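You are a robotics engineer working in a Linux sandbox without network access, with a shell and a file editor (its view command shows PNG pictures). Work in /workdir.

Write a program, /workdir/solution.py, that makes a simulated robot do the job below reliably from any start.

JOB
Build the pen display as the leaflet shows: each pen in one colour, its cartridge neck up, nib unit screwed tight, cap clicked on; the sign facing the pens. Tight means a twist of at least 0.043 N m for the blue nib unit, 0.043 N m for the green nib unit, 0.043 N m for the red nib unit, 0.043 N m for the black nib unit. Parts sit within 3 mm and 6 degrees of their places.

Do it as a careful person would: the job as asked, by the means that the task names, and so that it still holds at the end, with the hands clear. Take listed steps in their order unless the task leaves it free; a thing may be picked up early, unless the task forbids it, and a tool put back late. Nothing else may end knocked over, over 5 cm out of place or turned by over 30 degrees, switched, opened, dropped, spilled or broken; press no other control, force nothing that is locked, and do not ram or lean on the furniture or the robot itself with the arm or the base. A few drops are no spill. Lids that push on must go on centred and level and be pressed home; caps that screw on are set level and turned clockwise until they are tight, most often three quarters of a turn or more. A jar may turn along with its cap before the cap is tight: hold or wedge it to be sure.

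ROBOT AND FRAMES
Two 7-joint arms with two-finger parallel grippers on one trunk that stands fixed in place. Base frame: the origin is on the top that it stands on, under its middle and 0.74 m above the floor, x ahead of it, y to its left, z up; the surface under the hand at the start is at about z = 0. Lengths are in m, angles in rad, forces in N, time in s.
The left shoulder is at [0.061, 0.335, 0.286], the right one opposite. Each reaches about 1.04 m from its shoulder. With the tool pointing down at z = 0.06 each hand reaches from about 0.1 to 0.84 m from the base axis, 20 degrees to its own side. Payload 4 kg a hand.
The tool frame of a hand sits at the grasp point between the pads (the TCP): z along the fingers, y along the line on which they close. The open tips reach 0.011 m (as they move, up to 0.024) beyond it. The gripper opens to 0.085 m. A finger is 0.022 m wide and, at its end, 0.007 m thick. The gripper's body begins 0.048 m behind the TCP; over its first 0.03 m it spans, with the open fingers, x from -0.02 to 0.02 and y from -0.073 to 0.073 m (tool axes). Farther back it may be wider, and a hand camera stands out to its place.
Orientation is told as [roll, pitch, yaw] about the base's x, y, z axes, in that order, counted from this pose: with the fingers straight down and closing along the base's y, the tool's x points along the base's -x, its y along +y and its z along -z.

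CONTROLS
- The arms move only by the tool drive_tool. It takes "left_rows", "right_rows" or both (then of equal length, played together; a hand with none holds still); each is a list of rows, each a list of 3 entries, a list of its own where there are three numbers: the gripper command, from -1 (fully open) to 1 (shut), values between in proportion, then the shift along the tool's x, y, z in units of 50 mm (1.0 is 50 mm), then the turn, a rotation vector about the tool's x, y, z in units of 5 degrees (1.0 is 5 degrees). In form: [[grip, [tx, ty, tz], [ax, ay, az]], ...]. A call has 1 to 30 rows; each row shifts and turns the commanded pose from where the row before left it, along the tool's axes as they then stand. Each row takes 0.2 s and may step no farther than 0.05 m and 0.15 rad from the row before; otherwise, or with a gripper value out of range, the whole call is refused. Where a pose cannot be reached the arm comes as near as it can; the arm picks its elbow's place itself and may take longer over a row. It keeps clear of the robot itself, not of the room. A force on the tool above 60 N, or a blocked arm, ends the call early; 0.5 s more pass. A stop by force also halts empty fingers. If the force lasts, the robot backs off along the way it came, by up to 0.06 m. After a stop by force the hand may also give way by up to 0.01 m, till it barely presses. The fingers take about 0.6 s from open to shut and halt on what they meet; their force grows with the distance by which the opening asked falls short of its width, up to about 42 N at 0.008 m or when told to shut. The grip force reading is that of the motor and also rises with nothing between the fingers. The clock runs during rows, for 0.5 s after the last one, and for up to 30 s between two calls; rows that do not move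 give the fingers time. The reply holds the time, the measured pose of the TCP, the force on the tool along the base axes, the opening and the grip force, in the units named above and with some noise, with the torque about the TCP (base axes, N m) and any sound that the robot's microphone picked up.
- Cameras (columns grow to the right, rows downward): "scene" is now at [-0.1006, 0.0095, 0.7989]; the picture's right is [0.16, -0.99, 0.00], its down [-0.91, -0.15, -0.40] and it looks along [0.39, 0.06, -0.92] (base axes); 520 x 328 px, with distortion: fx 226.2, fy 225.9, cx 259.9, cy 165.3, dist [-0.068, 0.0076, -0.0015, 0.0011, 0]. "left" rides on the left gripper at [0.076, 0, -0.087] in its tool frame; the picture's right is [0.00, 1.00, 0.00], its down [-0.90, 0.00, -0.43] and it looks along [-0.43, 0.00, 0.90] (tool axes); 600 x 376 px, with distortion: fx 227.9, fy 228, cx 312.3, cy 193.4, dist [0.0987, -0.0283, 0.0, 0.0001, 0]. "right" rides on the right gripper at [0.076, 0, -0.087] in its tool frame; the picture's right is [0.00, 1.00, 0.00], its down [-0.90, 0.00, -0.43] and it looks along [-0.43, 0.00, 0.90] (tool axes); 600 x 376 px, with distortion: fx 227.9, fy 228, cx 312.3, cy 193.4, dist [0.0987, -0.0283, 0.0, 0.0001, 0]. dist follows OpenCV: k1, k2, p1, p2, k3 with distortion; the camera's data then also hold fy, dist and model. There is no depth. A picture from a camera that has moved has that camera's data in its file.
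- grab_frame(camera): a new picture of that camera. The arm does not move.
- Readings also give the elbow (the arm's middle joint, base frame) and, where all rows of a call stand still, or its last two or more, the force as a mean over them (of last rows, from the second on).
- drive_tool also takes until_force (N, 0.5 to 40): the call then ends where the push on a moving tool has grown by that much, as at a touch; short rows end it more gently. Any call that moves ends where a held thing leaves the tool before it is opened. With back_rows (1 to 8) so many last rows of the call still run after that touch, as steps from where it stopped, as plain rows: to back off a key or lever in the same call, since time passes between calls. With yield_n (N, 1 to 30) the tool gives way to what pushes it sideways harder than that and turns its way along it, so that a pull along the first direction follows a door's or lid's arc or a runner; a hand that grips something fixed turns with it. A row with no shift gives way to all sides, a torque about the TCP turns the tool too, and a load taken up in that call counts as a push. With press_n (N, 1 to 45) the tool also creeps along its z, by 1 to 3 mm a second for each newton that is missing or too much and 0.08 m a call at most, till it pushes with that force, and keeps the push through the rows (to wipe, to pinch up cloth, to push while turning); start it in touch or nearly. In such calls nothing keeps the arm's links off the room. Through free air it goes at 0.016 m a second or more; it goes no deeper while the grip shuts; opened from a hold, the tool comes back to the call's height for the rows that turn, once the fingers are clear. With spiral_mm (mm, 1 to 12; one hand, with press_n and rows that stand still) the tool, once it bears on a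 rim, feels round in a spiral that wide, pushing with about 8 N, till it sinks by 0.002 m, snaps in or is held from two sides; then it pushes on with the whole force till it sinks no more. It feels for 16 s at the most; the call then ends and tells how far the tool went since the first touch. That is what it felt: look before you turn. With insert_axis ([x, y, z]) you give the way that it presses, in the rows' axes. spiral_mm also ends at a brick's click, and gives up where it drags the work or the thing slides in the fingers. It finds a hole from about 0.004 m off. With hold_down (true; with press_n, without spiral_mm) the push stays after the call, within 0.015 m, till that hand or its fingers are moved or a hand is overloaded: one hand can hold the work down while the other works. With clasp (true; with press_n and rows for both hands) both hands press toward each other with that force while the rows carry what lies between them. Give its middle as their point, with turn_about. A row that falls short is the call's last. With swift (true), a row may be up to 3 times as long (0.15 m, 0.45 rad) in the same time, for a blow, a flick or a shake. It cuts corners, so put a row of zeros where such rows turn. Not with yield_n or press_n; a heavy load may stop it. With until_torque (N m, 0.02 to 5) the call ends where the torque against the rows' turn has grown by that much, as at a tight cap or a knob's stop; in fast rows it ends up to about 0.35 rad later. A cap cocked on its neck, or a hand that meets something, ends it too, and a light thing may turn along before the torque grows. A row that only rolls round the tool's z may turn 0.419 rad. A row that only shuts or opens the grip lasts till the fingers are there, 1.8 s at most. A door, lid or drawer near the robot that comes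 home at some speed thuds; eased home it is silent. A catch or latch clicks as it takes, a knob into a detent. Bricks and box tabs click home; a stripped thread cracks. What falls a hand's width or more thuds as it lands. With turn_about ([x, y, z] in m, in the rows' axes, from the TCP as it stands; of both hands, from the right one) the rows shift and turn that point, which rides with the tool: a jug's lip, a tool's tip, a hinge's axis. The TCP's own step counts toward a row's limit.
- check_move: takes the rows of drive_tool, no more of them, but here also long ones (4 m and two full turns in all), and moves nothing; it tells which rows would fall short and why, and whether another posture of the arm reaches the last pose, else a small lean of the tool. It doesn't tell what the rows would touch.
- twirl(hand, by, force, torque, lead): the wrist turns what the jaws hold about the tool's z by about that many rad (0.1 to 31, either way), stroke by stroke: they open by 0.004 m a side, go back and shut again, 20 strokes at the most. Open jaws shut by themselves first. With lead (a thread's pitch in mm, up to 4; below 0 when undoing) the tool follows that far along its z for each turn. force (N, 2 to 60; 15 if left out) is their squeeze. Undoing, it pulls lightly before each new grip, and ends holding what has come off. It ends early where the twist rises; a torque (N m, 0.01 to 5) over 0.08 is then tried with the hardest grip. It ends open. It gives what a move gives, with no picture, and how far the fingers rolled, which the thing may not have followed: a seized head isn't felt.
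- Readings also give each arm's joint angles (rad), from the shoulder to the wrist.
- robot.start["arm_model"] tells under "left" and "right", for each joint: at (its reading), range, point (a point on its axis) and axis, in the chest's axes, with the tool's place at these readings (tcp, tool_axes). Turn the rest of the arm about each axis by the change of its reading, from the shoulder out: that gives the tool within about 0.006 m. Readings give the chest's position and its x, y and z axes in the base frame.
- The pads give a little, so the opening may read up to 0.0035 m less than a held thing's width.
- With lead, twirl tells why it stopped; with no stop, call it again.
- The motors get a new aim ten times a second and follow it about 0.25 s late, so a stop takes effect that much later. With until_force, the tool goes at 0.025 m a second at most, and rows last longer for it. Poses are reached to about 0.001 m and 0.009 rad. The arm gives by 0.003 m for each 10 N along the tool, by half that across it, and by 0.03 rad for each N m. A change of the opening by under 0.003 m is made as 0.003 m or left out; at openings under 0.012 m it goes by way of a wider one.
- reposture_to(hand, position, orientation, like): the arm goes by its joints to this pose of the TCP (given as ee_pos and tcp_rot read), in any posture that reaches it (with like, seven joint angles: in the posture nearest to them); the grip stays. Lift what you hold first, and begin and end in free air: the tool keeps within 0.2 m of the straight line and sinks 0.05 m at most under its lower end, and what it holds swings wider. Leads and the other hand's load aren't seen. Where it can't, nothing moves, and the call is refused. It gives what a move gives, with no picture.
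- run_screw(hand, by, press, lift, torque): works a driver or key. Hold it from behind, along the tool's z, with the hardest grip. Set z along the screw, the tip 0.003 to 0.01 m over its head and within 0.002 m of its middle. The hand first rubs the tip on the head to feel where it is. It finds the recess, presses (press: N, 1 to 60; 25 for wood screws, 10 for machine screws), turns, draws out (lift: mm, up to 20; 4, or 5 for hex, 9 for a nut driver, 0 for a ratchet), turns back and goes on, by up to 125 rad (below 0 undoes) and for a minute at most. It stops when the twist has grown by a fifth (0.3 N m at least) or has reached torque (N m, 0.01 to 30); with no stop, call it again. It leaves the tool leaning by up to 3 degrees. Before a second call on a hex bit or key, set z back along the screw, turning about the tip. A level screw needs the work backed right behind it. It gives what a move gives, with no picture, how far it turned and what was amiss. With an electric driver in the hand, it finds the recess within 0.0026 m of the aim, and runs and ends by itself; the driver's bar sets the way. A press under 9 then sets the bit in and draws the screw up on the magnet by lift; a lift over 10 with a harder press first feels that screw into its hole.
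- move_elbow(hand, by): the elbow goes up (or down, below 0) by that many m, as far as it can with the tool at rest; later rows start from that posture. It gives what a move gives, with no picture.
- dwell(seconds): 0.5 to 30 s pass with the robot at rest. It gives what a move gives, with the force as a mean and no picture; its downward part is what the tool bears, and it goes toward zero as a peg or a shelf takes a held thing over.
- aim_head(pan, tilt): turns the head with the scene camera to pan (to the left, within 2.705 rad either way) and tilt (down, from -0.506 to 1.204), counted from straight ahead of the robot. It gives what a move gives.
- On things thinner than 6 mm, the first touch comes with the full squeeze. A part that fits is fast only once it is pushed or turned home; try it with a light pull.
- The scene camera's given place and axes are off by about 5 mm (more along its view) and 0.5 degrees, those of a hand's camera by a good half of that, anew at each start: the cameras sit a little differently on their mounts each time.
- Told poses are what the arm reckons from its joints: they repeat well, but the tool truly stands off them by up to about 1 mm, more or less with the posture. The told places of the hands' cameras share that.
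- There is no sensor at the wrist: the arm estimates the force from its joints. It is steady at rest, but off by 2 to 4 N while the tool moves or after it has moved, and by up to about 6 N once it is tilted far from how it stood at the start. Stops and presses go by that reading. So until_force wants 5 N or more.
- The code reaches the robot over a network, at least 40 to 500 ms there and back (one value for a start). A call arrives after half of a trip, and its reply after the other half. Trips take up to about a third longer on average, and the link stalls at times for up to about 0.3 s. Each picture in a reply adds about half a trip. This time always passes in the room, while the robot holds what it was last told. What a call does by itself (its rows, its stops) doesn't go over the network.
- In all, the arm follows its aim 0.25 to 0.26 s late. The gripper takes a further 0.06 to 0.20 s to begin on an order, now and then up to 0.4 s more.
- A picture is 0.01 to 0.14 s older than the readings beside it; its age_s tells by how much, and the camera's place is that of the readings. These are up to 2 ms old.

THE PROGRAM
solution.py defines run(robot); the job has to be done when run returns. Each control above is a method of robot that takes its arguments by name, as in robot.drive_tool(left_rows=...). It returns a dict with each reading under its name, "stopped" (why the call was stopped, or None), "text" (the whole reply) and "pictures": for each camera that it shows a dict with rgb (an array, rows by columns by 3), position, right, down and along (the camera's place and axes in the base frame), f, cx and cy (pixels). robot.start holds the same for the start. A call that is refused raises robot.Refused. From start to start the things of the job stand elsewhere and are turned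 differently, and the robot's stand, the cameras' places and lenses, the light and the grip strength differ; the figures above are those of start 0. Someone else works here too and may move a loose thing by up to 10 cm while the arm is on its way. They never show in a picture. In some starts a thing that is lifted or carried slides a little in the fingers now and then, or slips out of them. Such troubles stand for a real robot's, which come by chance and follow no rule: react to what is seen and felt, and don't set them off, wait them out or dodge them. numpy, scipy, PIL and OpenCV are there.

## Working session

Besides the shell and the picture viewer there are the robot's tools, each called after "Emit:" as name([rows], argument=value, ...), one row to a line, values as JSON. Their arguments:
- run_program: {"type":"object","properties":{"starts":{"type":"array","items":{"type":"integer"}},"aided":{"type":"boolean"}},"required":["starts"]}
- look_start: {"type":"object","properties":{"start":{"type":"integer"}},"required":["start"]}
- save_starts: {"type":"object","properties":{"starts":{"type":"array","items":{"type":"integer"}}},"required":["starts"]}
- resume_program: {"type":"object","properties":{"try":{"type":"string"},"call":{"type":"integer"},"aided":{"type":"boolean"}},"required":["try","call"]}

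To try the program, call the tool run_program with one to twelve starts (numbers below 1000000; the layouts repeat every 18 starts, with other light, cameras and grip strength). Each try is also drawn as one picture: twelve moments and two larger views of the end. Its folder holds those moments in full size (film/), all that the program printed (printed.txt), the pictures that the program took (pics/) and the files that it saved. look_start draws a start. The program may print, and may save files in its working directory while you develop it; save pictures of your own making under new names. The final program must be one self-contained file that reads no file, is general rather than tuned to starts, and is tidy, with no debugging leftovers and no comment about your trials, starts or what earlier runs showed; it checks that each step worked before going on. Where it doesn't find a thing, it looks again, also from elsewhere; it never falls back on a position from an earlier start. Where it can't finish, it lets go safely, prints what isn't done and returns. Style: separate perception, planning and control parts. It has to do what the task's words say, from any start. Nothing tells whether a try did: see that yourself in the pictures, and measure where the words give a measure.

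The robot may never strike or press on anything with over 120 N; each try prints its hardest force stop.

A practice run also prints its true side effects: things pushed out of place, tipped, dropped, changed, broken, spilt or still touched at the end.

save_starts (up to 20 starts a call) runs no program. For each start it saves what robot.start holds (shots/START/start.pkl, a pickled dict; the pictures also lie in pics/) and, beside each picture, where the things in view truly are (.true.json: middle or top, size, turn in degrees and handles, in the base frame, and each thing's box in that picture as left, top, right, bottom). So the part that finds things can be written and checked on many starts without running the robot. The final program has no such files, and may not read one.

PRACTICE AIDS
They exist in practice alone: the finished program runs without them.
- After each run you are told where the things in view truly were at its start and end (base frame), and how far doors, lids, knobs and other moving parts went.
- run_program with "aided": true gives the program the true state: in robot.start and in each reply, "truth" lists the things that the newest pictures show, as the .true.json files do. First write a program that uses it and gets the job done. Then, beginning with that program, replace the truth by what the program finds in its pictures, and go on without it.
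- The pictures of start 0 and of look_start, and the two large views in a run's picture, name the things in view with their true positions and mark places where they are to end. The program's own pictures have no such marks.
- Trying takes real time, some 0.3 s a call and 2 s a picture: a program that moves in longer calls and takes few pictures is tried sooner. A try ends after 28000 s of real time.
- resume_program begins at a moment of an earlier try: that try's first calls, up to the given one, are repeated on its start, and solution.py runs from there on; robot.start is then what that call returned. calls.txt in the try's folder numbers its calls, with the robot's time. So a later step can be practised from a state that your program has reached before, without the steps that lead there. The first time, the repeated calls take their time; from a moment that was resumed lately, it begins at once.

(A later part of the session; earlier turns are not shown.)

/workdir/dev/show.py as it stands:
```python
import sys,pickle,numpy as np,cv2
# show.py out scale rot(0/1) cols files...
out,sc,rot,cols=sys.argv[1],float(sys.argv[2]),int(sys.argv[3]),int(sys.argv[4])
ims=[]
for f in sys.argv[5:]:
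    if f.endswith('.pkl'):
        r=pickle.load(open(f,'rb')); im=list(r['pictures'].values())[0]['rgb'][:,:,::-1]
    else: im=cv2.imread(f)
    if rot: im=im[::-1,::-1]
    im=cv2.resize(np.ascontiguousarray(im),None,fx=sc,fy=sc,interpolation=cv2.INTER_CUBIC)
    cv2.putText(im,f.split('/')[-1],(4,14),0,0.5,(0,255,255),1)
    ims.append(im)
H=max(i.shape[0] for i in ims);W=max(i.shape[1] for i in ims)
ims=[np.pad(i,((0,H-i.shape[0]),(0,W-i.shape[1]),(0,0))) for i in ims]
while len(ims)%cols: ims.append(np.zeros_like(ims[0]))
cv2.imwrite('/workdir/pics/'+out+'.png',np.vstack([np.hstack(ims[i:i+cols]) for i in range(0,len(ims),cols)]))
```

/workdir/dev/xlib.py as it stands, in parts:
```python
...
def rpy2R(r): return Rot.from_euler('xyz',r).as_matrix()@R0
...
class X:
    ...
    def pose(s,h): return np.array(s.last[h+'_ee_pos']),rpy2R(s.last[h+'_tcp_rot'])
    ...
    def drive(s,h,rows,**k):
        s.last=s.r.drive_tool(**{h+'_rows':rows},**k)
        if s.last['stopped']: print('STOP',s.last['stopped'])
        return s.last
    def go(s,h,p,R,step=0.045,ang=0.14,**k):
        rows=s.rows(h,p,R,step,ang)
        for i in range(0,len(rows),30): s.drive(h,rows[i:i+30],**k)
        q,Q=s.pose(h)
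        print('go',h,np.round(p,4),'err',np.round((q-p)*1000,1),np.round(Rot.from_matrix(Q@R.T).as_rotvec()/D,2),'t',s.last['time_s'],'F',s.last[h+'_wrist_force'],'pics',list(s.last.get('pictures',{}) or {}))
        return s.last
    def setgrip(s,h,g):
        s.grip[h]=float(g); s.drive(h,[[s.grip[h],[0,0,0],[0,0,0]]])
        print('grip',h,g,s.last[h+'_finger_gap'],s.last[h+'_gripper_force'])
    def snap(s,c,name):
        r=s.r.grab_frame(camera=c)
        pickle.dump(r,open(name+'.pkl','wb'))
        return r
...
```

View /workdir/pics/a.png

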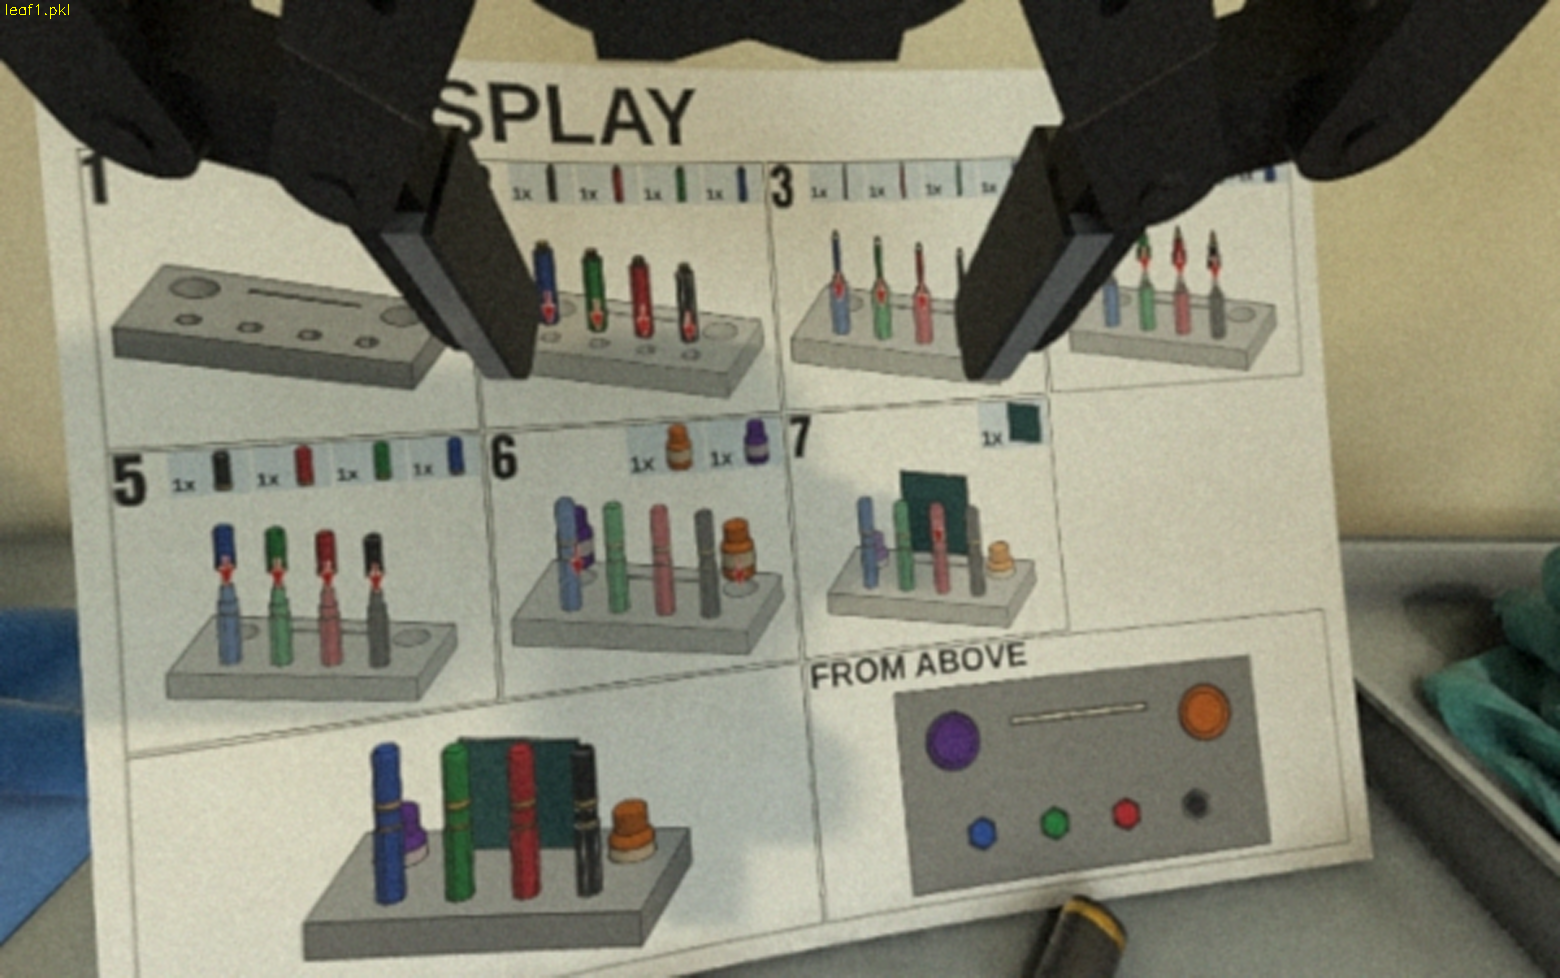

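View /workdir/pics/b.png

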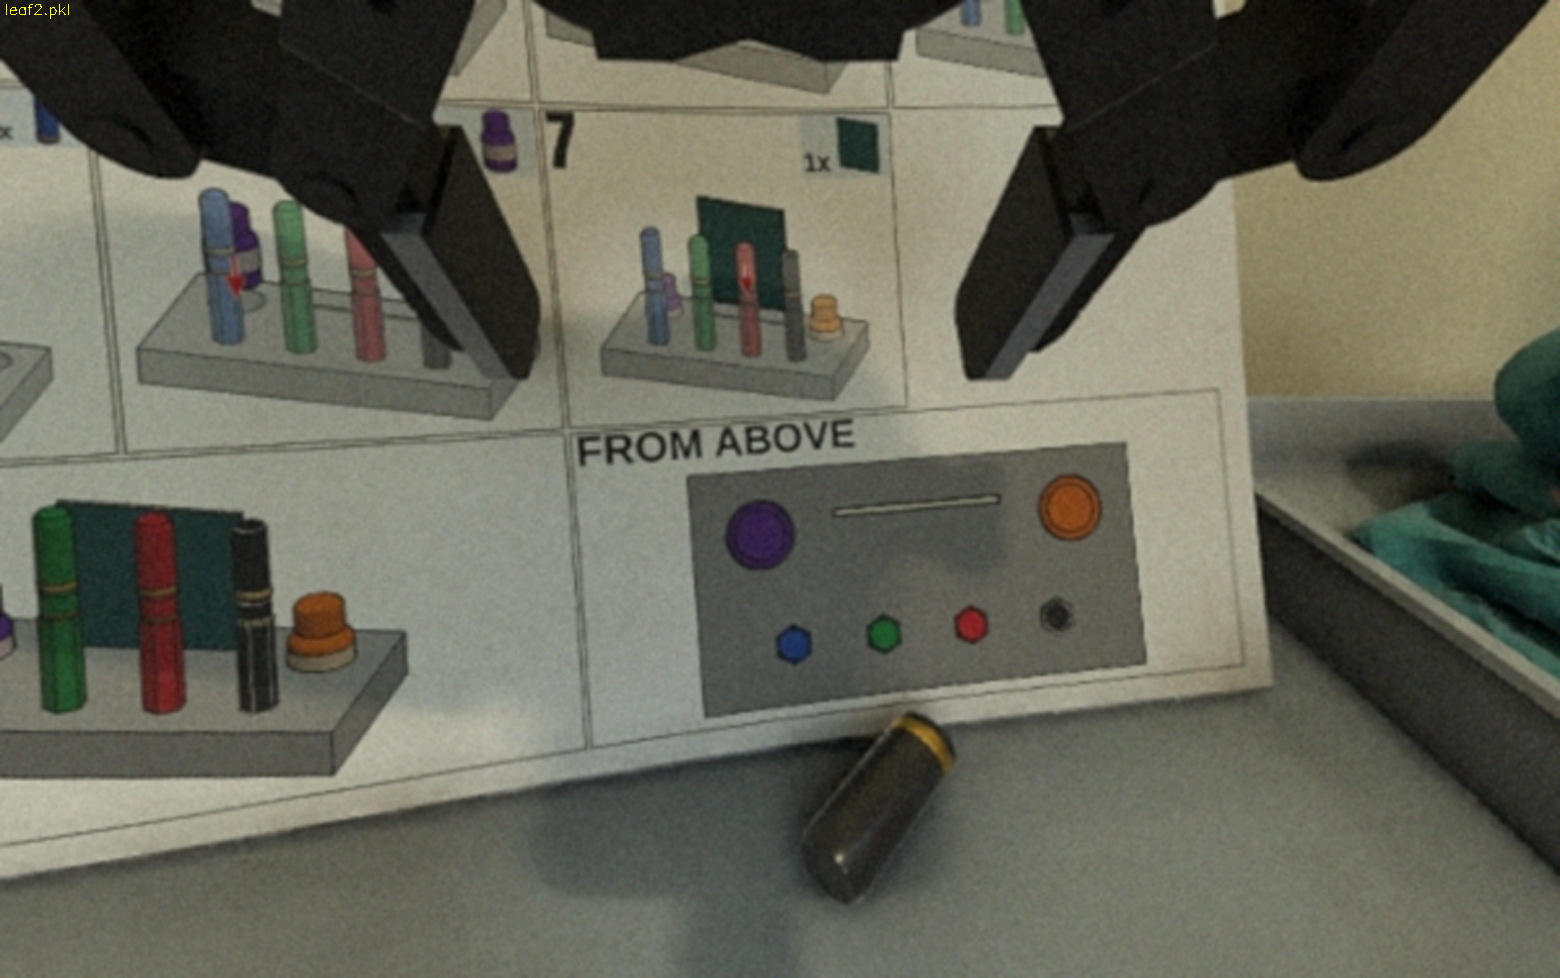

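```bash
cd /workdir/dev; R=../runs/003_start0
python3 show.py a 2.6 1 1 $R/stand0.pkl; python3 show.py b 2.6 1 1 $R/rack1.pkl;  python3 show.py d 2.6 1 1 $R/peg1.pkl
```

```text
(no output)
```

View /workdir/pics/a.png

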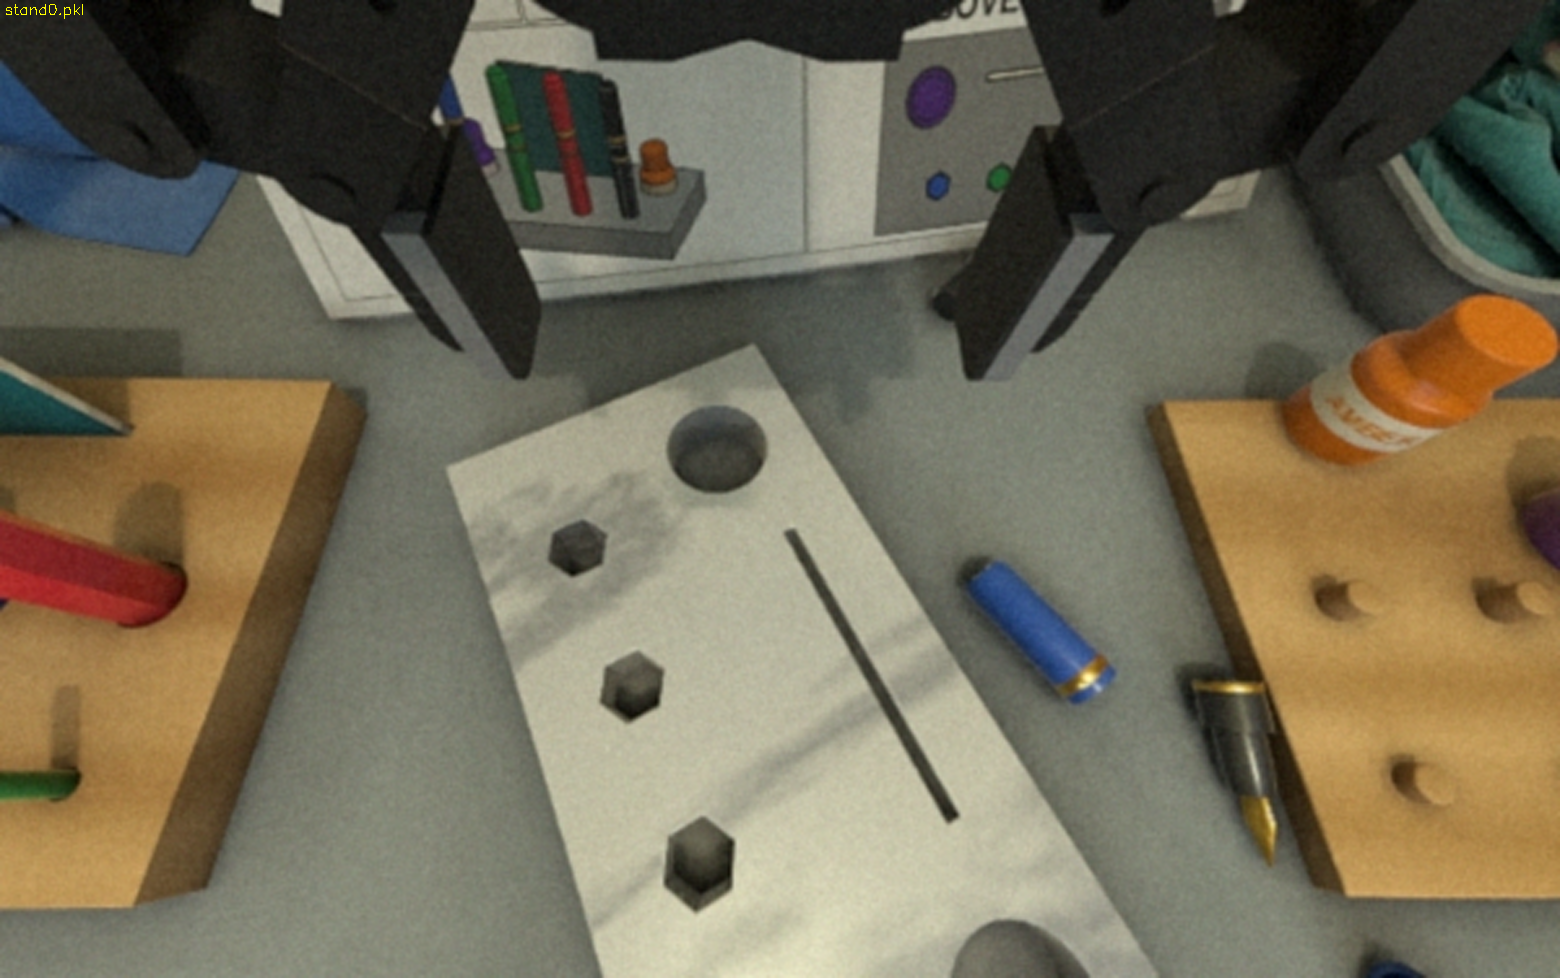

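View /workdir/pics/b.png

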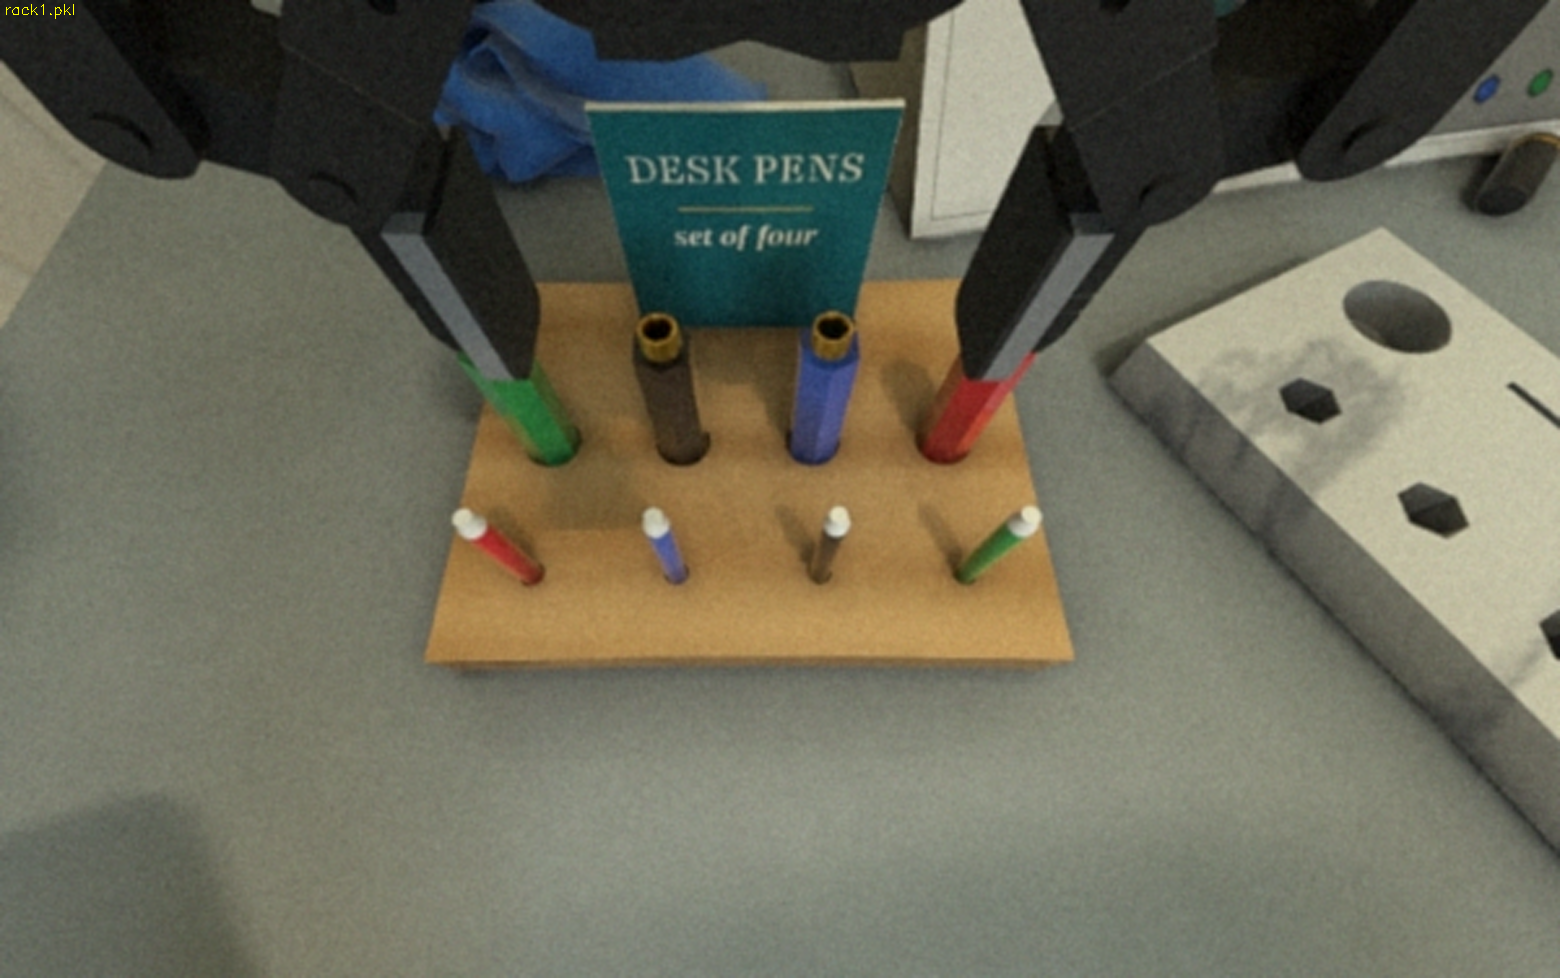

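View /workdir/pics/d.png

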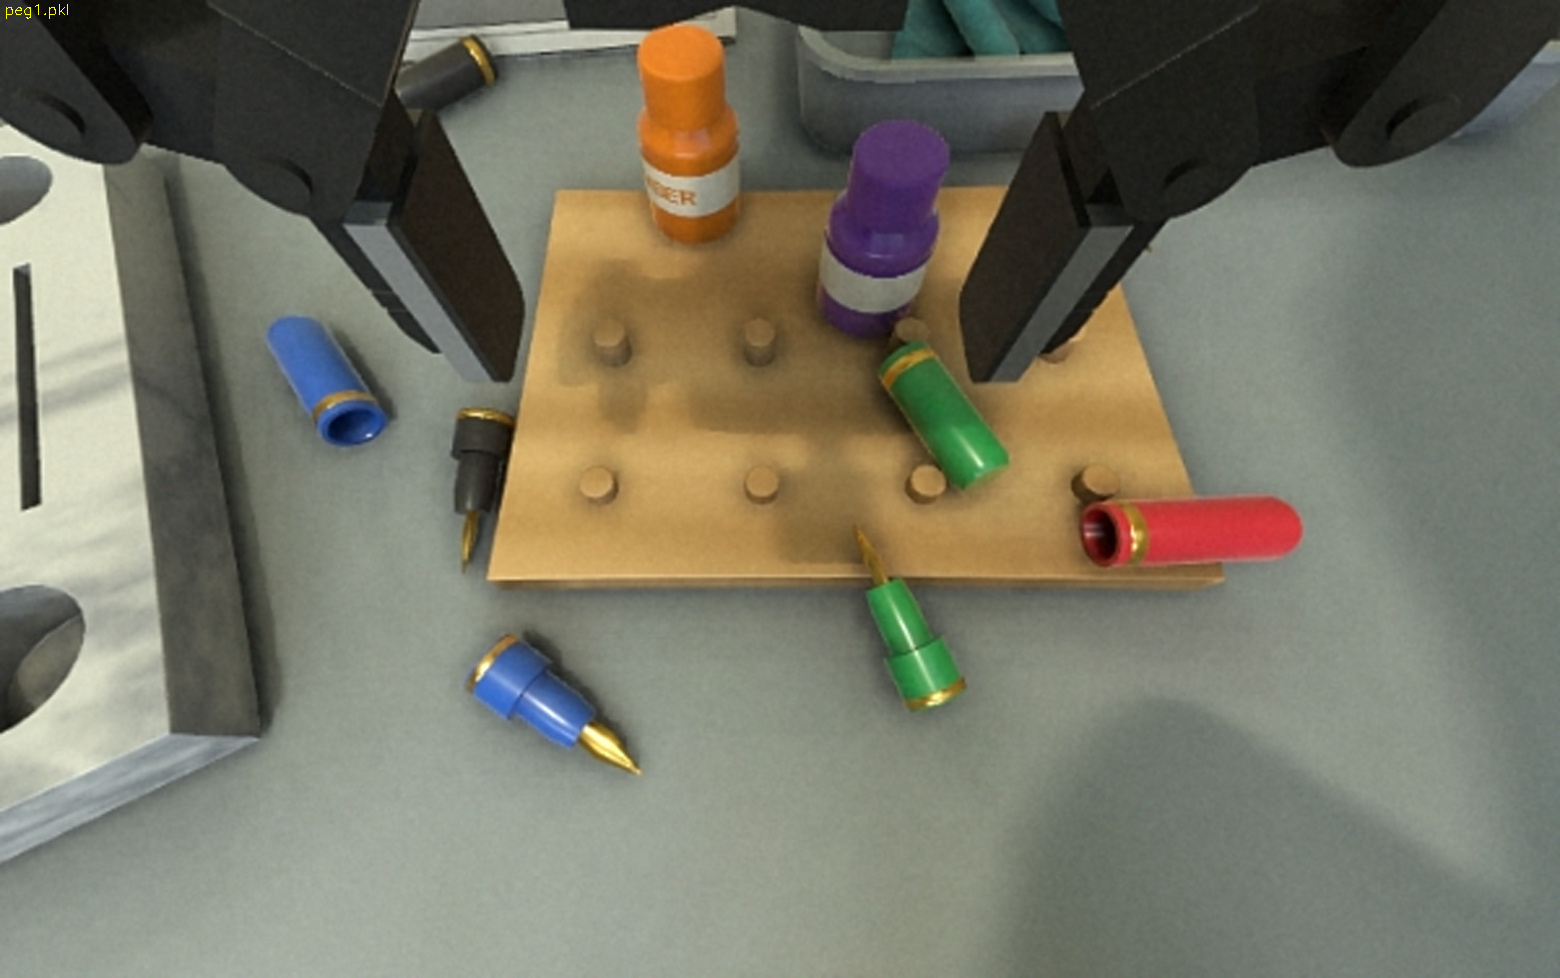

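```bash
cd /workdir/dev; cat > e2.py <<'E'
def run(robot):
    x=X(robot); h='left'
    import builtins
    log=open('log.txt','w')
    def P(*a): print(*a,file=log,flush=True)
    x.go('right',[0.35,-0.45,0.3],rpy2R([0,0,0]))
    x.go(h,[0.30,-0.03,0.12],rpy2R([0,0,0]))
    def rep(tag):
        p,R=x.pose(h); P(tag,x.last['time_s'],np.round(p*1000,1),np.round(np.array(x.last[h+'_tcp_rot'])/D,2),x.last[h+'_wrist_force'],x.last[h+'_ft_torque'])
    rep('arr')
    for i in range(3): x.last=robot.dwell(seconds=0.5); rep('dwell')
    for i in range(3): x.drive(h,[[-1,[0,0,0],[0,0,0]]]); rep('zero')
    for d in [0.2]*6+[-0.2]*6+[0.5]*3+[-0.5]*3+[1,1,-1,-1]:
        x.drive(h,[[-1,[0,d/50,0],[0,0,0]]]); rep('y%+.1f'%d)
    for d in [0.3]*4+[-0.3]*4:
        x.drive(h,[[-1,[-d/50,0,0],[0,0,0]]]); rep('x%+.1f'%d)
    for d in [5]*5+[-5]*3+[5]*3+[-20]:
        x.drive(h,[[-1,[0,0,d/50/4],[0,0,0]]]*4); rep('z%+.1f'%d)
    for g in [-0.75,-0.5,-0.25,0,0.2,0.4,0.5,0.6,0.7,0.8,0.9,1,-1]:
        x.setgrip(h,g); P('grip',g,x.last['left_finger_gap'],x.last['left_gripper_force'],x.last['time_s'])
        if g in (0,0.6,1): x.snap(h,'fing_%s'%g)
    P(x.last['text'])
    r=robot.check_move(left_rows=[[-1,[0,0,-1],[0,0,0]],[-1,[0,0,0],[0,0,50]]]); P(r)
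    r=robot.check_move(left_rows=[[-1,[0,0,-1],[0,0,0]]]); P(r)
    c=np.array([0.296,-0.034,0.03])
    for h in ['left','right']:
        k=0
        for yaw,z,off,pitch in [(0,0.14,0,0),(-60,0.14,0,0),(-120,0.14,0,0),(-120,0.09,0,0),(-60,0.09,0.03,0),(0,0.09,-0.04,0),(0,0.09,0.05,0),(60,0.09,0,0),(60,0.14,0,0),(120,0.14,0,0),(60,0.2,0,0),(0,0.12,0.03,20),(0,0.12,-0.03,-20)]:
            x.go(h,c*[1,1,0]+[off,0,z],rpy2R([0,pitch*D,yaw*D])); x.last=robot.dwell(seconds=0.5)
            r=x.snap(h,f'cal_{h}_{k:02d}'); pickle.dump(x.last,open(f'rd_{h}_{k:02d}.pkl','wb')); k+=1
            P(h,yaw,x.last[h+'_joint angles'],x.last[h+'_tcp_rot'])
        x.go(h,[0.3,-0.03,0.25],rpy2R([0,0,0]))
        if h=='left':
            x.go(h,[0.3,0.23,0.25],rpy2R([0,0,0]))
            k=0
            for p,rp in [([0.30,0.23,0.15],[0,0,0]),([0.27,0.23,0.12],[0,0,0]),([0.27,0.18,0.12],[0,0,0]),([0.27,0.28,0.12],[0,0,0]),([0.29,0.23,0.13],[0,-30,0]),([0.24,0.23,0.08],[0,-35,0]),([0.30,0.23,0.15],[0,0,0]),([0.33,0.23,0.15],[0,0,60]),([0.33,0.23,0.15],[0,0,-60]),([0.33,0.23,0.14],[0,25,0])]:
                x.go(h,p,rpy2R(np.array(rp)*D)); x.last=robot.dwell(seconds=0.5)
                x.snap(h,f'rack_{k:02d}'); pickle.dump(x.last,open(f'rdrack_{k:02d}.pkl','wb')); k+=1
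            x.go(h,[0.3,0.3,0.3],rpy2R([0,0,0]))
    k=0
    for p,rp in [([0.30,-0.29,0.2],[0,0,0]),([0.28,-0.29,0.1],[0,0,0]),([0.22,-0.22,0.05],[0,0,0]),([0.23,-0.22,0.05],[0,0,53]),([0.22,-0.22,0.05],[0,0,-37]),([0.25,-0.31,0.06],[0,0,0]),([0.25,-0.37,0.06],[0,0,0]),([0.25,-0.33,0.06],[0,-30,0]),([0.30,-0.26,0.07],[0,-35,0]),([0.33,-0.28,0.12],[0,0,0]),([0.33,-0.28,0.12],[0,0,70]),([0.33,-0.28,0.12],[0,0,-70])]:
        x.go(h,p,rpy2R(np.array(rp)*D)); x.last=robot.dwell(seconds=0.5)
        x.snap(h,f'peg_{k:02d}'); pickle.dump(x.last,open(f'rdpeg_{k:02d}.pkl','wb')); k+=1
    print('\n'*600)
E
cat xlib.py e2.py > ../solution.py
```

```text
(no output)
```

Emit:
run_program(starts=[0])

```text
start 0: the program ran to its end; ended at 209 s after 216 calls; force stops 0; side effects: none; picture: runs/004_start0/film.png
truly, at the start (base frame, m): pen stand middle [0.296, -0.034, 0.015], turned -153.0 degrees; blue pen barrel middle [0.335, 0.205, 0.049], turned -90.0 degrees; blue ink cartridge middle [0.283, 0.255, 0.043], turned -90.0 degrees; green pen barrel middle [0.335, 0.305, 0.049], turned -90.0 degrees; green ink cartridge middle [0.283, 0.155, 0.043], turned -90.0 degrees; red pen barrel middle [0.335, 0.155, 0.049], turned -90.0 degrees; red ink cartridge middle [0.283, 0.305, 0.043], turned -90.0 degrees; black pen barrel middle [0.335, 0.255, 0.049], turned -90.0 degrees; black ink cartridge middle [0.283, 0.205, 0.043], turned -90.0 degrees; purple ink bottle middle [0.358, -0.313, 0.041], turned 37.0 degrees; orange ink bottle middle [0.402, -0.251, 0.041], turned -132.0 degrees; pen sign middle [0.393, 0.23, 0.061], turned -90.0 degrees; blue nib unit middle [0.219, -0.221, 0.006], turned -37.0 degrees; blue pen cap middle [0.326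, -0.129, 0.009], turned 128.0 degrees; green nib unit middle [0.246, -0.311, 0.014], turned -150.0 degrees; green pen cap middle [0.304, -0.332, 0.021], turned 115.0 degrees
truly, at the end (base frame, m): pen stand middle [0.296, -0.034, 0.015], turned -153.0 degrees; blue pen barrel middle [0.335, 0.205, 0.049], turned -90.0 degrees; blue ink cartridge middle [0.283, 0.255, 0.043], turned -90.0 degrees; green pen barrel middle [0.335, 0.305, 0.049], turned -90.0 degrees; green ink cartridge middle [0.283, 0.155, 0.043], turned -90.0 degrees; red pen barrel middle [0.335, 0.155, 0.049], turned -90.0 degrees; red ink cartridge middle [0.283, 0.305, 0.043], turned -90.0 degrees; black pen barrel middle [0.335, 0.255, 0.049], turned -90.0 degrees; black ink cartridge middle [0.283, 0.205, 0.043], turned -90.0 degrees; purple ink bottle middle [0.375, -0.288, 0.041], turned 37.0 degrees; orange ink bottle middle [0.402, -0.251, 0.041], turned -131.0 degrees; pen sign middle [0.393, 0.23, 0.061], turned -90.0 degrees; blue nib unit middle [0.219, -0.221, 0.006], turned -37.0 degrees; blue pen cap middle [0.326, -0.129, 0.009], turned 128.0 degrees; green nib unit middle [0.246, -0.311, 0.014], turned -150.0 degrees; green pen cap middle [0.304, -0.332, 0.021], turned 115.0 degrees
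err [-0.5 -0.5  0. ] [-0.09 -0.15  0.16] t 161.4 F [1.4, -0.5, -1.9] pics []
go right [ 0.296 -0.034  0.14 ] err [0.6 0.  0.7] [ 0.54  0.44 -0.08] t 164.9 F [1.7, -1.5, 1.8] pics []
go right [ 0.296 -0.034  0.2  ] err [-0.2  0.2  0.7] [-0.14 -0.25 -0.13] t 168.2 F [1.0, -0.7, -1.3] pics []
go right [ 0.326 -0.034  0.12 ] err [ 0.6 -0.2 -0.6] [-0.27 -0.12 -0.02] t 171.5 F [-0.7, -0.2, 2.7] pics []
go right [ 0.266 -0.034  0.12 ] err [-0.7  0.1  0.2] [-0.11  0.18 -0.44] t 174.2 F [0.7, -0.9, 0.4] pics []
go right [ 0.3  -0.03  0.25] err [-1.  -0.5  0.6] [0.23 0.   0.11] t 176.5 F [0.2, 0.6, 0.2] pics []
go right [ 0.3  -0.29  0.2 ] err [ 0.9 -0.3  0.1] [ 0.11 -0.17  0.  ] t 178.4 F [1.1, -1.2, 1.7] pics []
go right [ 0.28 -0.29  0.1 ] err [ 1.  -0.2 -0.1] [ 0.   -0.17  0.  ] t 181.5 F [2.1, -0.3, 1.0] pics []
go right [ 0.22 -0.22  0.05] err [ 35.6 -38.1  28.8] [-0.23  0.29 -0.11] t 184.8 F [-0.7, -2.3, 0.4] pics []
go right [ 0.23 -0.22  0.05] err [ 23.5 -32.4  25.9] [ -0.56   0.49 -45.38] t 186.9 F [1.2, -1.7, 0.7] pics []
go right [ 0.22 -0.22  0.05] err [ 31.9 -29.1  23.8] [-3.000e-02  7.400e-01  4.101e+01] t 188.8 F [2.7, -0.7, -0.5] pics []
go right [ 0.25 -0.31  0.06] err [ 3.4 57.2 13.7] [-0.21  1.31  3.5 ] t 190.7 F [-0.2, -0.7, 0.1] pics []
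go right [ 0.25 -0.37  0.06] err [  4.9 107.6  13.5] [-0.27  1.25  3.5 ] t 192.5 F [1.0, 1.2, 0.4] pics []
go right [ 0.25 -0.33  0.06] err [ 6.2 66.7 13.3] [-1.4  31.18  2.87] t 194.4 F [0.4, 0.8, -0.3] pics []
go right [ 0.3  -0.26  0.07] err [-42.2  -2.9   4.4] [-1.5  35.66  2.95] t 196.3 F [-0.3, 1.3, 1.0] pics []
go right [ 0.33 -0.28  0.12] err [-0.3  0.1  0.2] [0.   0.34 0.  ] t 198.4 F [-0.5, -1.3, -0.1] pics []
go right [ 0.33 -0.28  0.12] err [-0.2  0.3  0.2] [0.17 0.12 0.19] t 201.9 F [1.4, -1.6, 0.0] pics []
go right [ 0.33 -0.28  0.12] err [-1.1  0.  -0.4] [-0.04  0.11 -0.07] t 207.9 F [1.4, 0.2, 0.0] pics []
```

```bash
cd /workdir/runs/004_start0; cut -c1-330 log.txt; grep -n STOP printed.txt | cut -c1-400
```

```text
arr 4.8 [301.1 -29.5 120.7] [0.   0.11 0.11] [0.3, 0.1, -1.1] [-0.04, 0.14, -0.06]
dwell 5.8 [301.  -29.5 120.6] [0.11 0.11 0.11] [0.3, 0.2, -1.2] [-0.07, 0.14, -0.06]
dwell 6.9 [301.  -29.5 120.6] [0.   0.11 0.11] [0.3, 0.1, -1.2] [-0.05, 0.14, -0.07]
dwell 7.9 [301.  -29.5 120.6] [0.11 0.11 0.11] [0.4, 0.1, -1.1] [-0.07, 0.15, -0.07]
zero 9.4 [299.8 -29.6 120.5] [0.11 0.11 0.  ] [-0.7, 0.6, -1.0] [-0.1, -0.05, -0.06]
zero 10.2 [300.  -29.6 120.6] [0.   0.11 0.11] [-0.7, 0.7, -1.1] [-0.11, -0.05, -0.06]
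zero 10.9 [300.  -29.6 120.6] [0.11 0.11 0.11] [-0.8, 0.6, -1.1] [-0.09, -0.06, -0.06]
y+0.2 11.7 [300.  -29.6 120.6] [0.11 0.11 0.11] [-0.5, 0.6, -0.9] [-0.1, -0.02, -0.06]
y+0.2 12.4 [300.  -29.6 120.6] [0.11 0.11 0.11] [-0.6, 0.7, -0.9] [-0.1, -0.03, -0.06]
y+0.2 13.2 [300.  -29.6 120.6] [0.11 0.11 0.11] [-0.6, 0.6, -0.9] [-0.09, -0.04, -0.06]
y+0.2 13.9 [300.2 -28.7 119.4] [0.11 0.11 0.11] [-1.3, 1.3, -2.1] [-0.2, -0.2, 0.0]
y+0.2 14.7 [300.1 -28.7 119.4] [0.11 0.11 0.11] [-1.4, 1.3, -2.1] [-0.2, -0.21, 0.0]
y+0.2 15.4 [300.1 -28.7 119.5] [0.11 0.11 0.11] [-1.4, 1.3, -2.1] [-0.2, -0.21, 0.0]
y-0.2 16.2 [300.1 -28.7 119.4] [0.11 0.11 0.11] [-1.4, 1.4, -2.1] [-0.21, -0.21, 0.0]
y-0.2 16.9 [300.1 -28.7 119.4] [0.11 0.11 0.11] [-1.4, 1.4, -2.1] [-0.21, -0.21, 0.0]
y-0.2 17.7 [300.1 -28.7 119.4] [0.11 0.11 0.11] [-1.4, 1.2, -2.1] [-0.18, -0.21, 0.0]
y-0.2 18.4 [300.  -29.3 120.1] [0.   0.11 0.  ] [-2.2, 2.0, -1.3] [-0.29, -0.27, -0.02]
y-0.2 19.2 [300.1 -29.  119.9] [0.11 0.11 0.11] [-2.5, 1.4, -1.0] [-0.2, -0.31, -0.01]
y-0.2 19.9 [300.3 -30.1 120. ] [0.11 0.11 0.  ] [-2.0, 0.2, -0.5] [-0.07, -0.22, 0.01]
y+0.5 20.7 [300.  -28.9 119.9] [0.   0.11 0.11] [-1.5, 0.7, -1.1] [-0.11, -0.14, 0.01]
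y+0.5 21.4 [300. -29. 120.] [0.   0.11 0.11] [-1.5, 0.6, -1.1] [-0.09, -0.14, 0.01]
y+0.5 22.2 [299.9 -28.2 119.8] [0.   0.11 0.11] [-1.6, -0.3, -1.8] [-0.02, -0.15, -0.01]
y-0.5 22.9 [299.9 -28.8 119.8] [0.11 0.11 0.  ] [-1.3, -0.4, -2.0] [0.01, -0.1, -0.01]
y-0.5 23.7 [300.1 -29.7 120. ] [0.11 0.11 0.11] [-2.3, 0.7, 0.3] [-0.15, -0.25, -0.02]
y-0.5 24.4 [300.1 -29.7 119.8] [0.11 0.11 0.11] [-2.4, 0.7, 0.4] [-0.15, -0.26, -0.01]
y+1.0 25.2 [300.2 -28.6 120.1] [0.   0.11 0.11] [-2.1, 2.2, 0.8] [-0.34, -0.26, 0.03]
y+1.0 25.9 [300.3 -27.4 119.9] [0.   0.11 0.11] [0.5, 0.1, 0.6] [-0.03, 0.09, 0.02]
y-1.0 26.7 [299.9 -28.7 120. ] [0.11 0.11 0.  ] [1.7, -0.1, 0.2] [0.03, 0.24, 0.02]
y-1.0 27.4 [300.2 -29.6 119.8] [0.11 0.11 0.  ] [-0.5, 0.4, -0.8] [-0.05, -0.06, 0.01]
x+0.3 28.2 [300.3 -29.5 119.8] [0.11 0.11 0.11] [-0.4, 0.3, -0.8] [-0.03, -0.03, 0.01]
x+0.3 28.9 [300.3 -29.5 119.9] [0.   0.11 0.11] [-0.5, 0.4, -0.9] [-0.04, -0.04, 0.01]
x+0.3 29.7 [301.4 -29.4 119.8] [0.   0.11 0.11] [-0.5, 0.8, -0.2] [-0.09, -0.05, 0.0]
x+0.3 30.4 [301.2 -29.4 119.8] [0.11 0.11 0.11] [-0.5, 0.9, -0.3] [-0.09, -0.05, 0.0]
x-0.3 31.2 [301.2 -29.4 119.8] [0.11 0.11 0.11] [-0.5, 0.7, -0.2] [-0.07, -0.06, -0.01]
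x-0.3 31.9 [301.2 -29.4 119.8] [0.11 0.11 0.11] [-0.5, 0.8, -0.2] [-0.08, -0.06, 0.0]
x-0.3 32.7 [300.1 -29.6 119.9] [0.11 0.11 0.  ] [0.8, 0.4, 0.2] [0.02, 0.11, 0.02]
x-0.3 33.4 [300.3 -29.6 120. ] [0.   0.11 0.11] [0.9, 0.3, 0.2] [0.04, 0.12, 0.02]
z+5.0 34.8 [300.3 -29.6 114.9] [0.11 0.11 0.  ] [-1.7, 1.9, 0.0] [-0.23, -0.25, 0.06]
z+5.0 36.1 [300.5 -29.8 110.6] [0.11 0.11 0.  ] [0.6, 0.6, 0.3] [-0.01, 0.06, 0.01]
z+5.0 37.5 [300.4 -29.6 106. ] [0.11 0.11 0.  ] [-0.7, 0.7, -0.2] [0.03, -0.05, 0.05]
z+5.0 38.8 [300.1 -29.4 100.3] [0.11 0.11 0.11] [-1.7, 0.3, -0.1] [-0.03, -0.12, 0.02]
z+5.0 40.2 [300.2 -30.   96.3] [0.11 0.11 0.11] [-0.7, -0.4, 1.7] [0.04, 0.01, 0.05]
z-5.0 41.5 [300.3 -29.8 100.8] [0.   0.   0.11] [0.0, 0.2, -0.5] [-0.07, 0.02, -0.05]
z-5.0 42.9 [300.4 -29.8 105.2] [0. 0. 0.] [-1.6, 1.3, -3.0] [-0.31, -0.23, -0.04]
z-5.0 44.2 [299.9 -29.8 110.7] [0.   0.   0.11] [-1.2, 0.6, -0.1] [-0.15, -0.16, 0.02]
z+5.0 45.6 [300.1 -30.1 105.8] [0.11 0.11 0.11] [2.5, 0.5, 0.3] [-0.14, 0.35, 0.11]
z+5.0 46.9 [300.3 -29.6 100.6] [0.11 0.11 0.11] [-0.4, 1.3, 1.4] [-0.18, -0.01, 0.15]
z+5.0 48.3 [300.4 -30.1  96.1] [0.11 0.11 0.11] [0.5, 1.3, 2.5] [-0.22, 0.16, 0.1]
z-20.0 49.6 [299.9 -29.5 116.3] [0.   0.11 0.11] [-0.4, 1.1, -3.7] [-0.24, 0.05, -0.2]
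grip -0.75 0.0745 0.1 50.8
grip -0.5 0.0645 0.0 51.7
grip -0.25 0.0532 0.1 52.7
grip 0 0.0424 0.1 53.8
grip 0.2 0.0343 0.0 54.9
grip 0.4 0.0251 0.1 55.8
grip 0.5 0.0213 0.0 56.8
grip 0.6 0.0173 0.1 57.7
grip 0.7 0.0124 0.0 58.7
grip 0.8 0.0089 0.1 60.0
grip 0.9 0.0035 0.1 61.3
grip 1 0.0 33.6 62.6
grip -1 0.0853 0.0 64.0
time_s: 64.0
left_ee_pos: [0.2999, -0.0294, 0.1158]
left_tcp_rot: [0.002, 0.002, 0.002]
left_wrist_force: [-0.4, 1.0, -3.7]
left_mean force: [-0.33, 1.1, -3.67]
left_ft_torque: [-0.23, 0.04, -0.21]
left_finger_gap: 0.0853
left_gripper_force: 0.0
left_joint angles: [0.599, 0.604, -0.562, 1.82, 0.419, 0.838, 1.773]
left_elbow: [0.259, 0.202, 0.6338]
right_ee_pos: [0.3507, -0.4498, 0.2999]
right_tcp_rot: [0.0, -0.002, -0.002]
right_wrist_force: [1.5, 0.4, 0.4]
right_mean force: [1.53, 0.4, 0.42]
right_ft_torque: [-0.09, 0.24, 0.03]
right_finger_gap: 0.0853
right_gripper_force: 0.0
right_joint angles: [-1.477, 0.695, -1.843, 1.822, 0.665, 1.546, 2.679]
right_elbow: [0.071, -0.5952, 0.6131]
left joints allow a turn about the tool's z of: [1.92, -6.283]
chest position: [-0.0001, -0.0003, 0.2858]
chest axes: [[1.0, 0.0, 0.0], [0.0, 1.0, 0.0], [0.0, 0.0, 1.0]]
head pan, tilt: [0.159, 1.162]
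{'stopped': None, 'text': 'left hand would fall short: row 2 (row 2: joint 6, 7 at its end (1 is at the shoulder); short by 0.001 m and 2.269 rad; another posture of the arm reaches the last pose)', 'left hand would fall short': 'row 2 (row 2: joint 6, 7 at its end (1 is at the shoulder); short by 0.001 m and 2.269 rad; another 
{'stopped': None, 'text': 'every row is in reach', 'every row is in reach': '', 'pictures': {}}
left 0 [0.592, 0.565, -0.588, 1.791, 0.391, 0.899, 1.785] [-0.003, -0.002, 0.0]
left -60 [0.438, 0.66, -0.855, 1.782, 0.59, 0.977, 2.653] [-0.002, 0.0, -1.045]
left -120 [0.356, 1.52, -2.025, 1.777, 1.419, 2.004, 3.06] [0.002, 0.002, -2.096]
left -120 [0.335, 1.595, -1.943, 1.834, 1.496, 1.937, 3.06] [0.002, 0.002, -2.096]
left -60 [0.237, 1.419, -1.726, 1.768, 1.388, 1.688, 2.159] [-0.003, 0.0, -1.047]
left 0 [0.318, 1.309, -1.634, 1.897, 1.3, 1.545, 0.922] [0.0, 0.002, 0.0]
left 0 [0.208, 1.346, -1.63, 1.726, 1.337, 1.595, 1.199] [0.002, 0.002, 0.0]
left 60 [0.258, 1.232, -1.531, 1.831, 1.257, 1.452, 0.035] [-0.005, -0.004, 1.044]
left 60 [0.246, 1.159, -1.604, 1.775, 1.159, 1.518, 0.073] [0.002, 0.002, 1.052]
left 120 [0.25, 1.021, -1.443, 1.775, 1.045, 1.36, -0.881] [-0.002, -0.001, 2.095]
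left 60 [0.243, 1.089, -1.696, 1.686, 1.075, 1.627, 0.124] [0.001, 0.002, 1.044]
left 0 [0.18, 1.475, -1.799, 1.508, 1.138, 1.74, 1.36] [-0.002, 0.347, 0.004]
left 0 [0.49, 1.183, -1.587, 2.005, 1.426, 1.696, 0.67] [0.0, -0.347, -0.002]
right 0 [0.185, 0.627, -1.045, 1.965, 0.677, 0.948, 1.569] [0.0, -0.002, -0.002]
right -60 [0.354, 0.511, -0.754, 1.96, 0.463, 0.852, 0.738] [-0.003, -0.002, -1.045]
right -120 [0.546, 0.438, -0.464, 1.97, 0.267, 0.794, -0.113] [-0.002, 0.0, -2.092]
right -120 [0.597, 0.532, -0.407, 2.028, 0.337, 0.646, -0.176] [-0.002, 0.0, -2.092]
right -60 [0.358, 0.642, -0.698, 1.963, 0.6, 0.75, 0.674] [0.002, 0.0, -1.056]
right 0 [0.319, 0.684, -0.969, 2.093, 0.819, 0.805, 1.34] [-0.003, -0.005, 0.003]
right 0 [0.176, 0.78, -0.965, 1.911, 0.817, 0.904, 1.59] [0.005, 0.005, 0.004]
right 60 [0.155, 0.878, -1.203, 2.007, 0.998, 1.026, 2.323] [-0.002, 0.004, 1.042]
right 60 [0.096, 0.803, -1.306, 1.955, 0.883, 1.122, 2.414] [-0.003, 0.002, 1.05]
right 120 [0.143, 1.396, -1.925, 1.957, 1.265, 1.815, 3.063] [0.0, -0.009, 2.09]
right 60 [0.096, 1.152, -1.859, 1.861, 1.084, 1.707, 2.142] [-0.004, 0.002, 1.049]
right 0 [-0.01, 1.286, -1.585, 1.674, 0.944, 1.529, 1.492] [-0.003, 0.344, 0.004]
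right 0 [0.367, 0.881, -1.396, 2.197, 1.29, 1.325, 0.682] [-0.002, -0.34, -0.007]
```

```bash
cd /workdir/dev; R=../runs/004_start0
python3 show.py a 0.85 0 3 $R/cal_left_0[0-9].pkl $R/cal_right_0[03].pkl; python3 show.py b 1.3 1 2 $R/rack_0[1459].pkl $R/fing_0.6.pkl $R/fing_1.pkl
```

```text
(no output)
```

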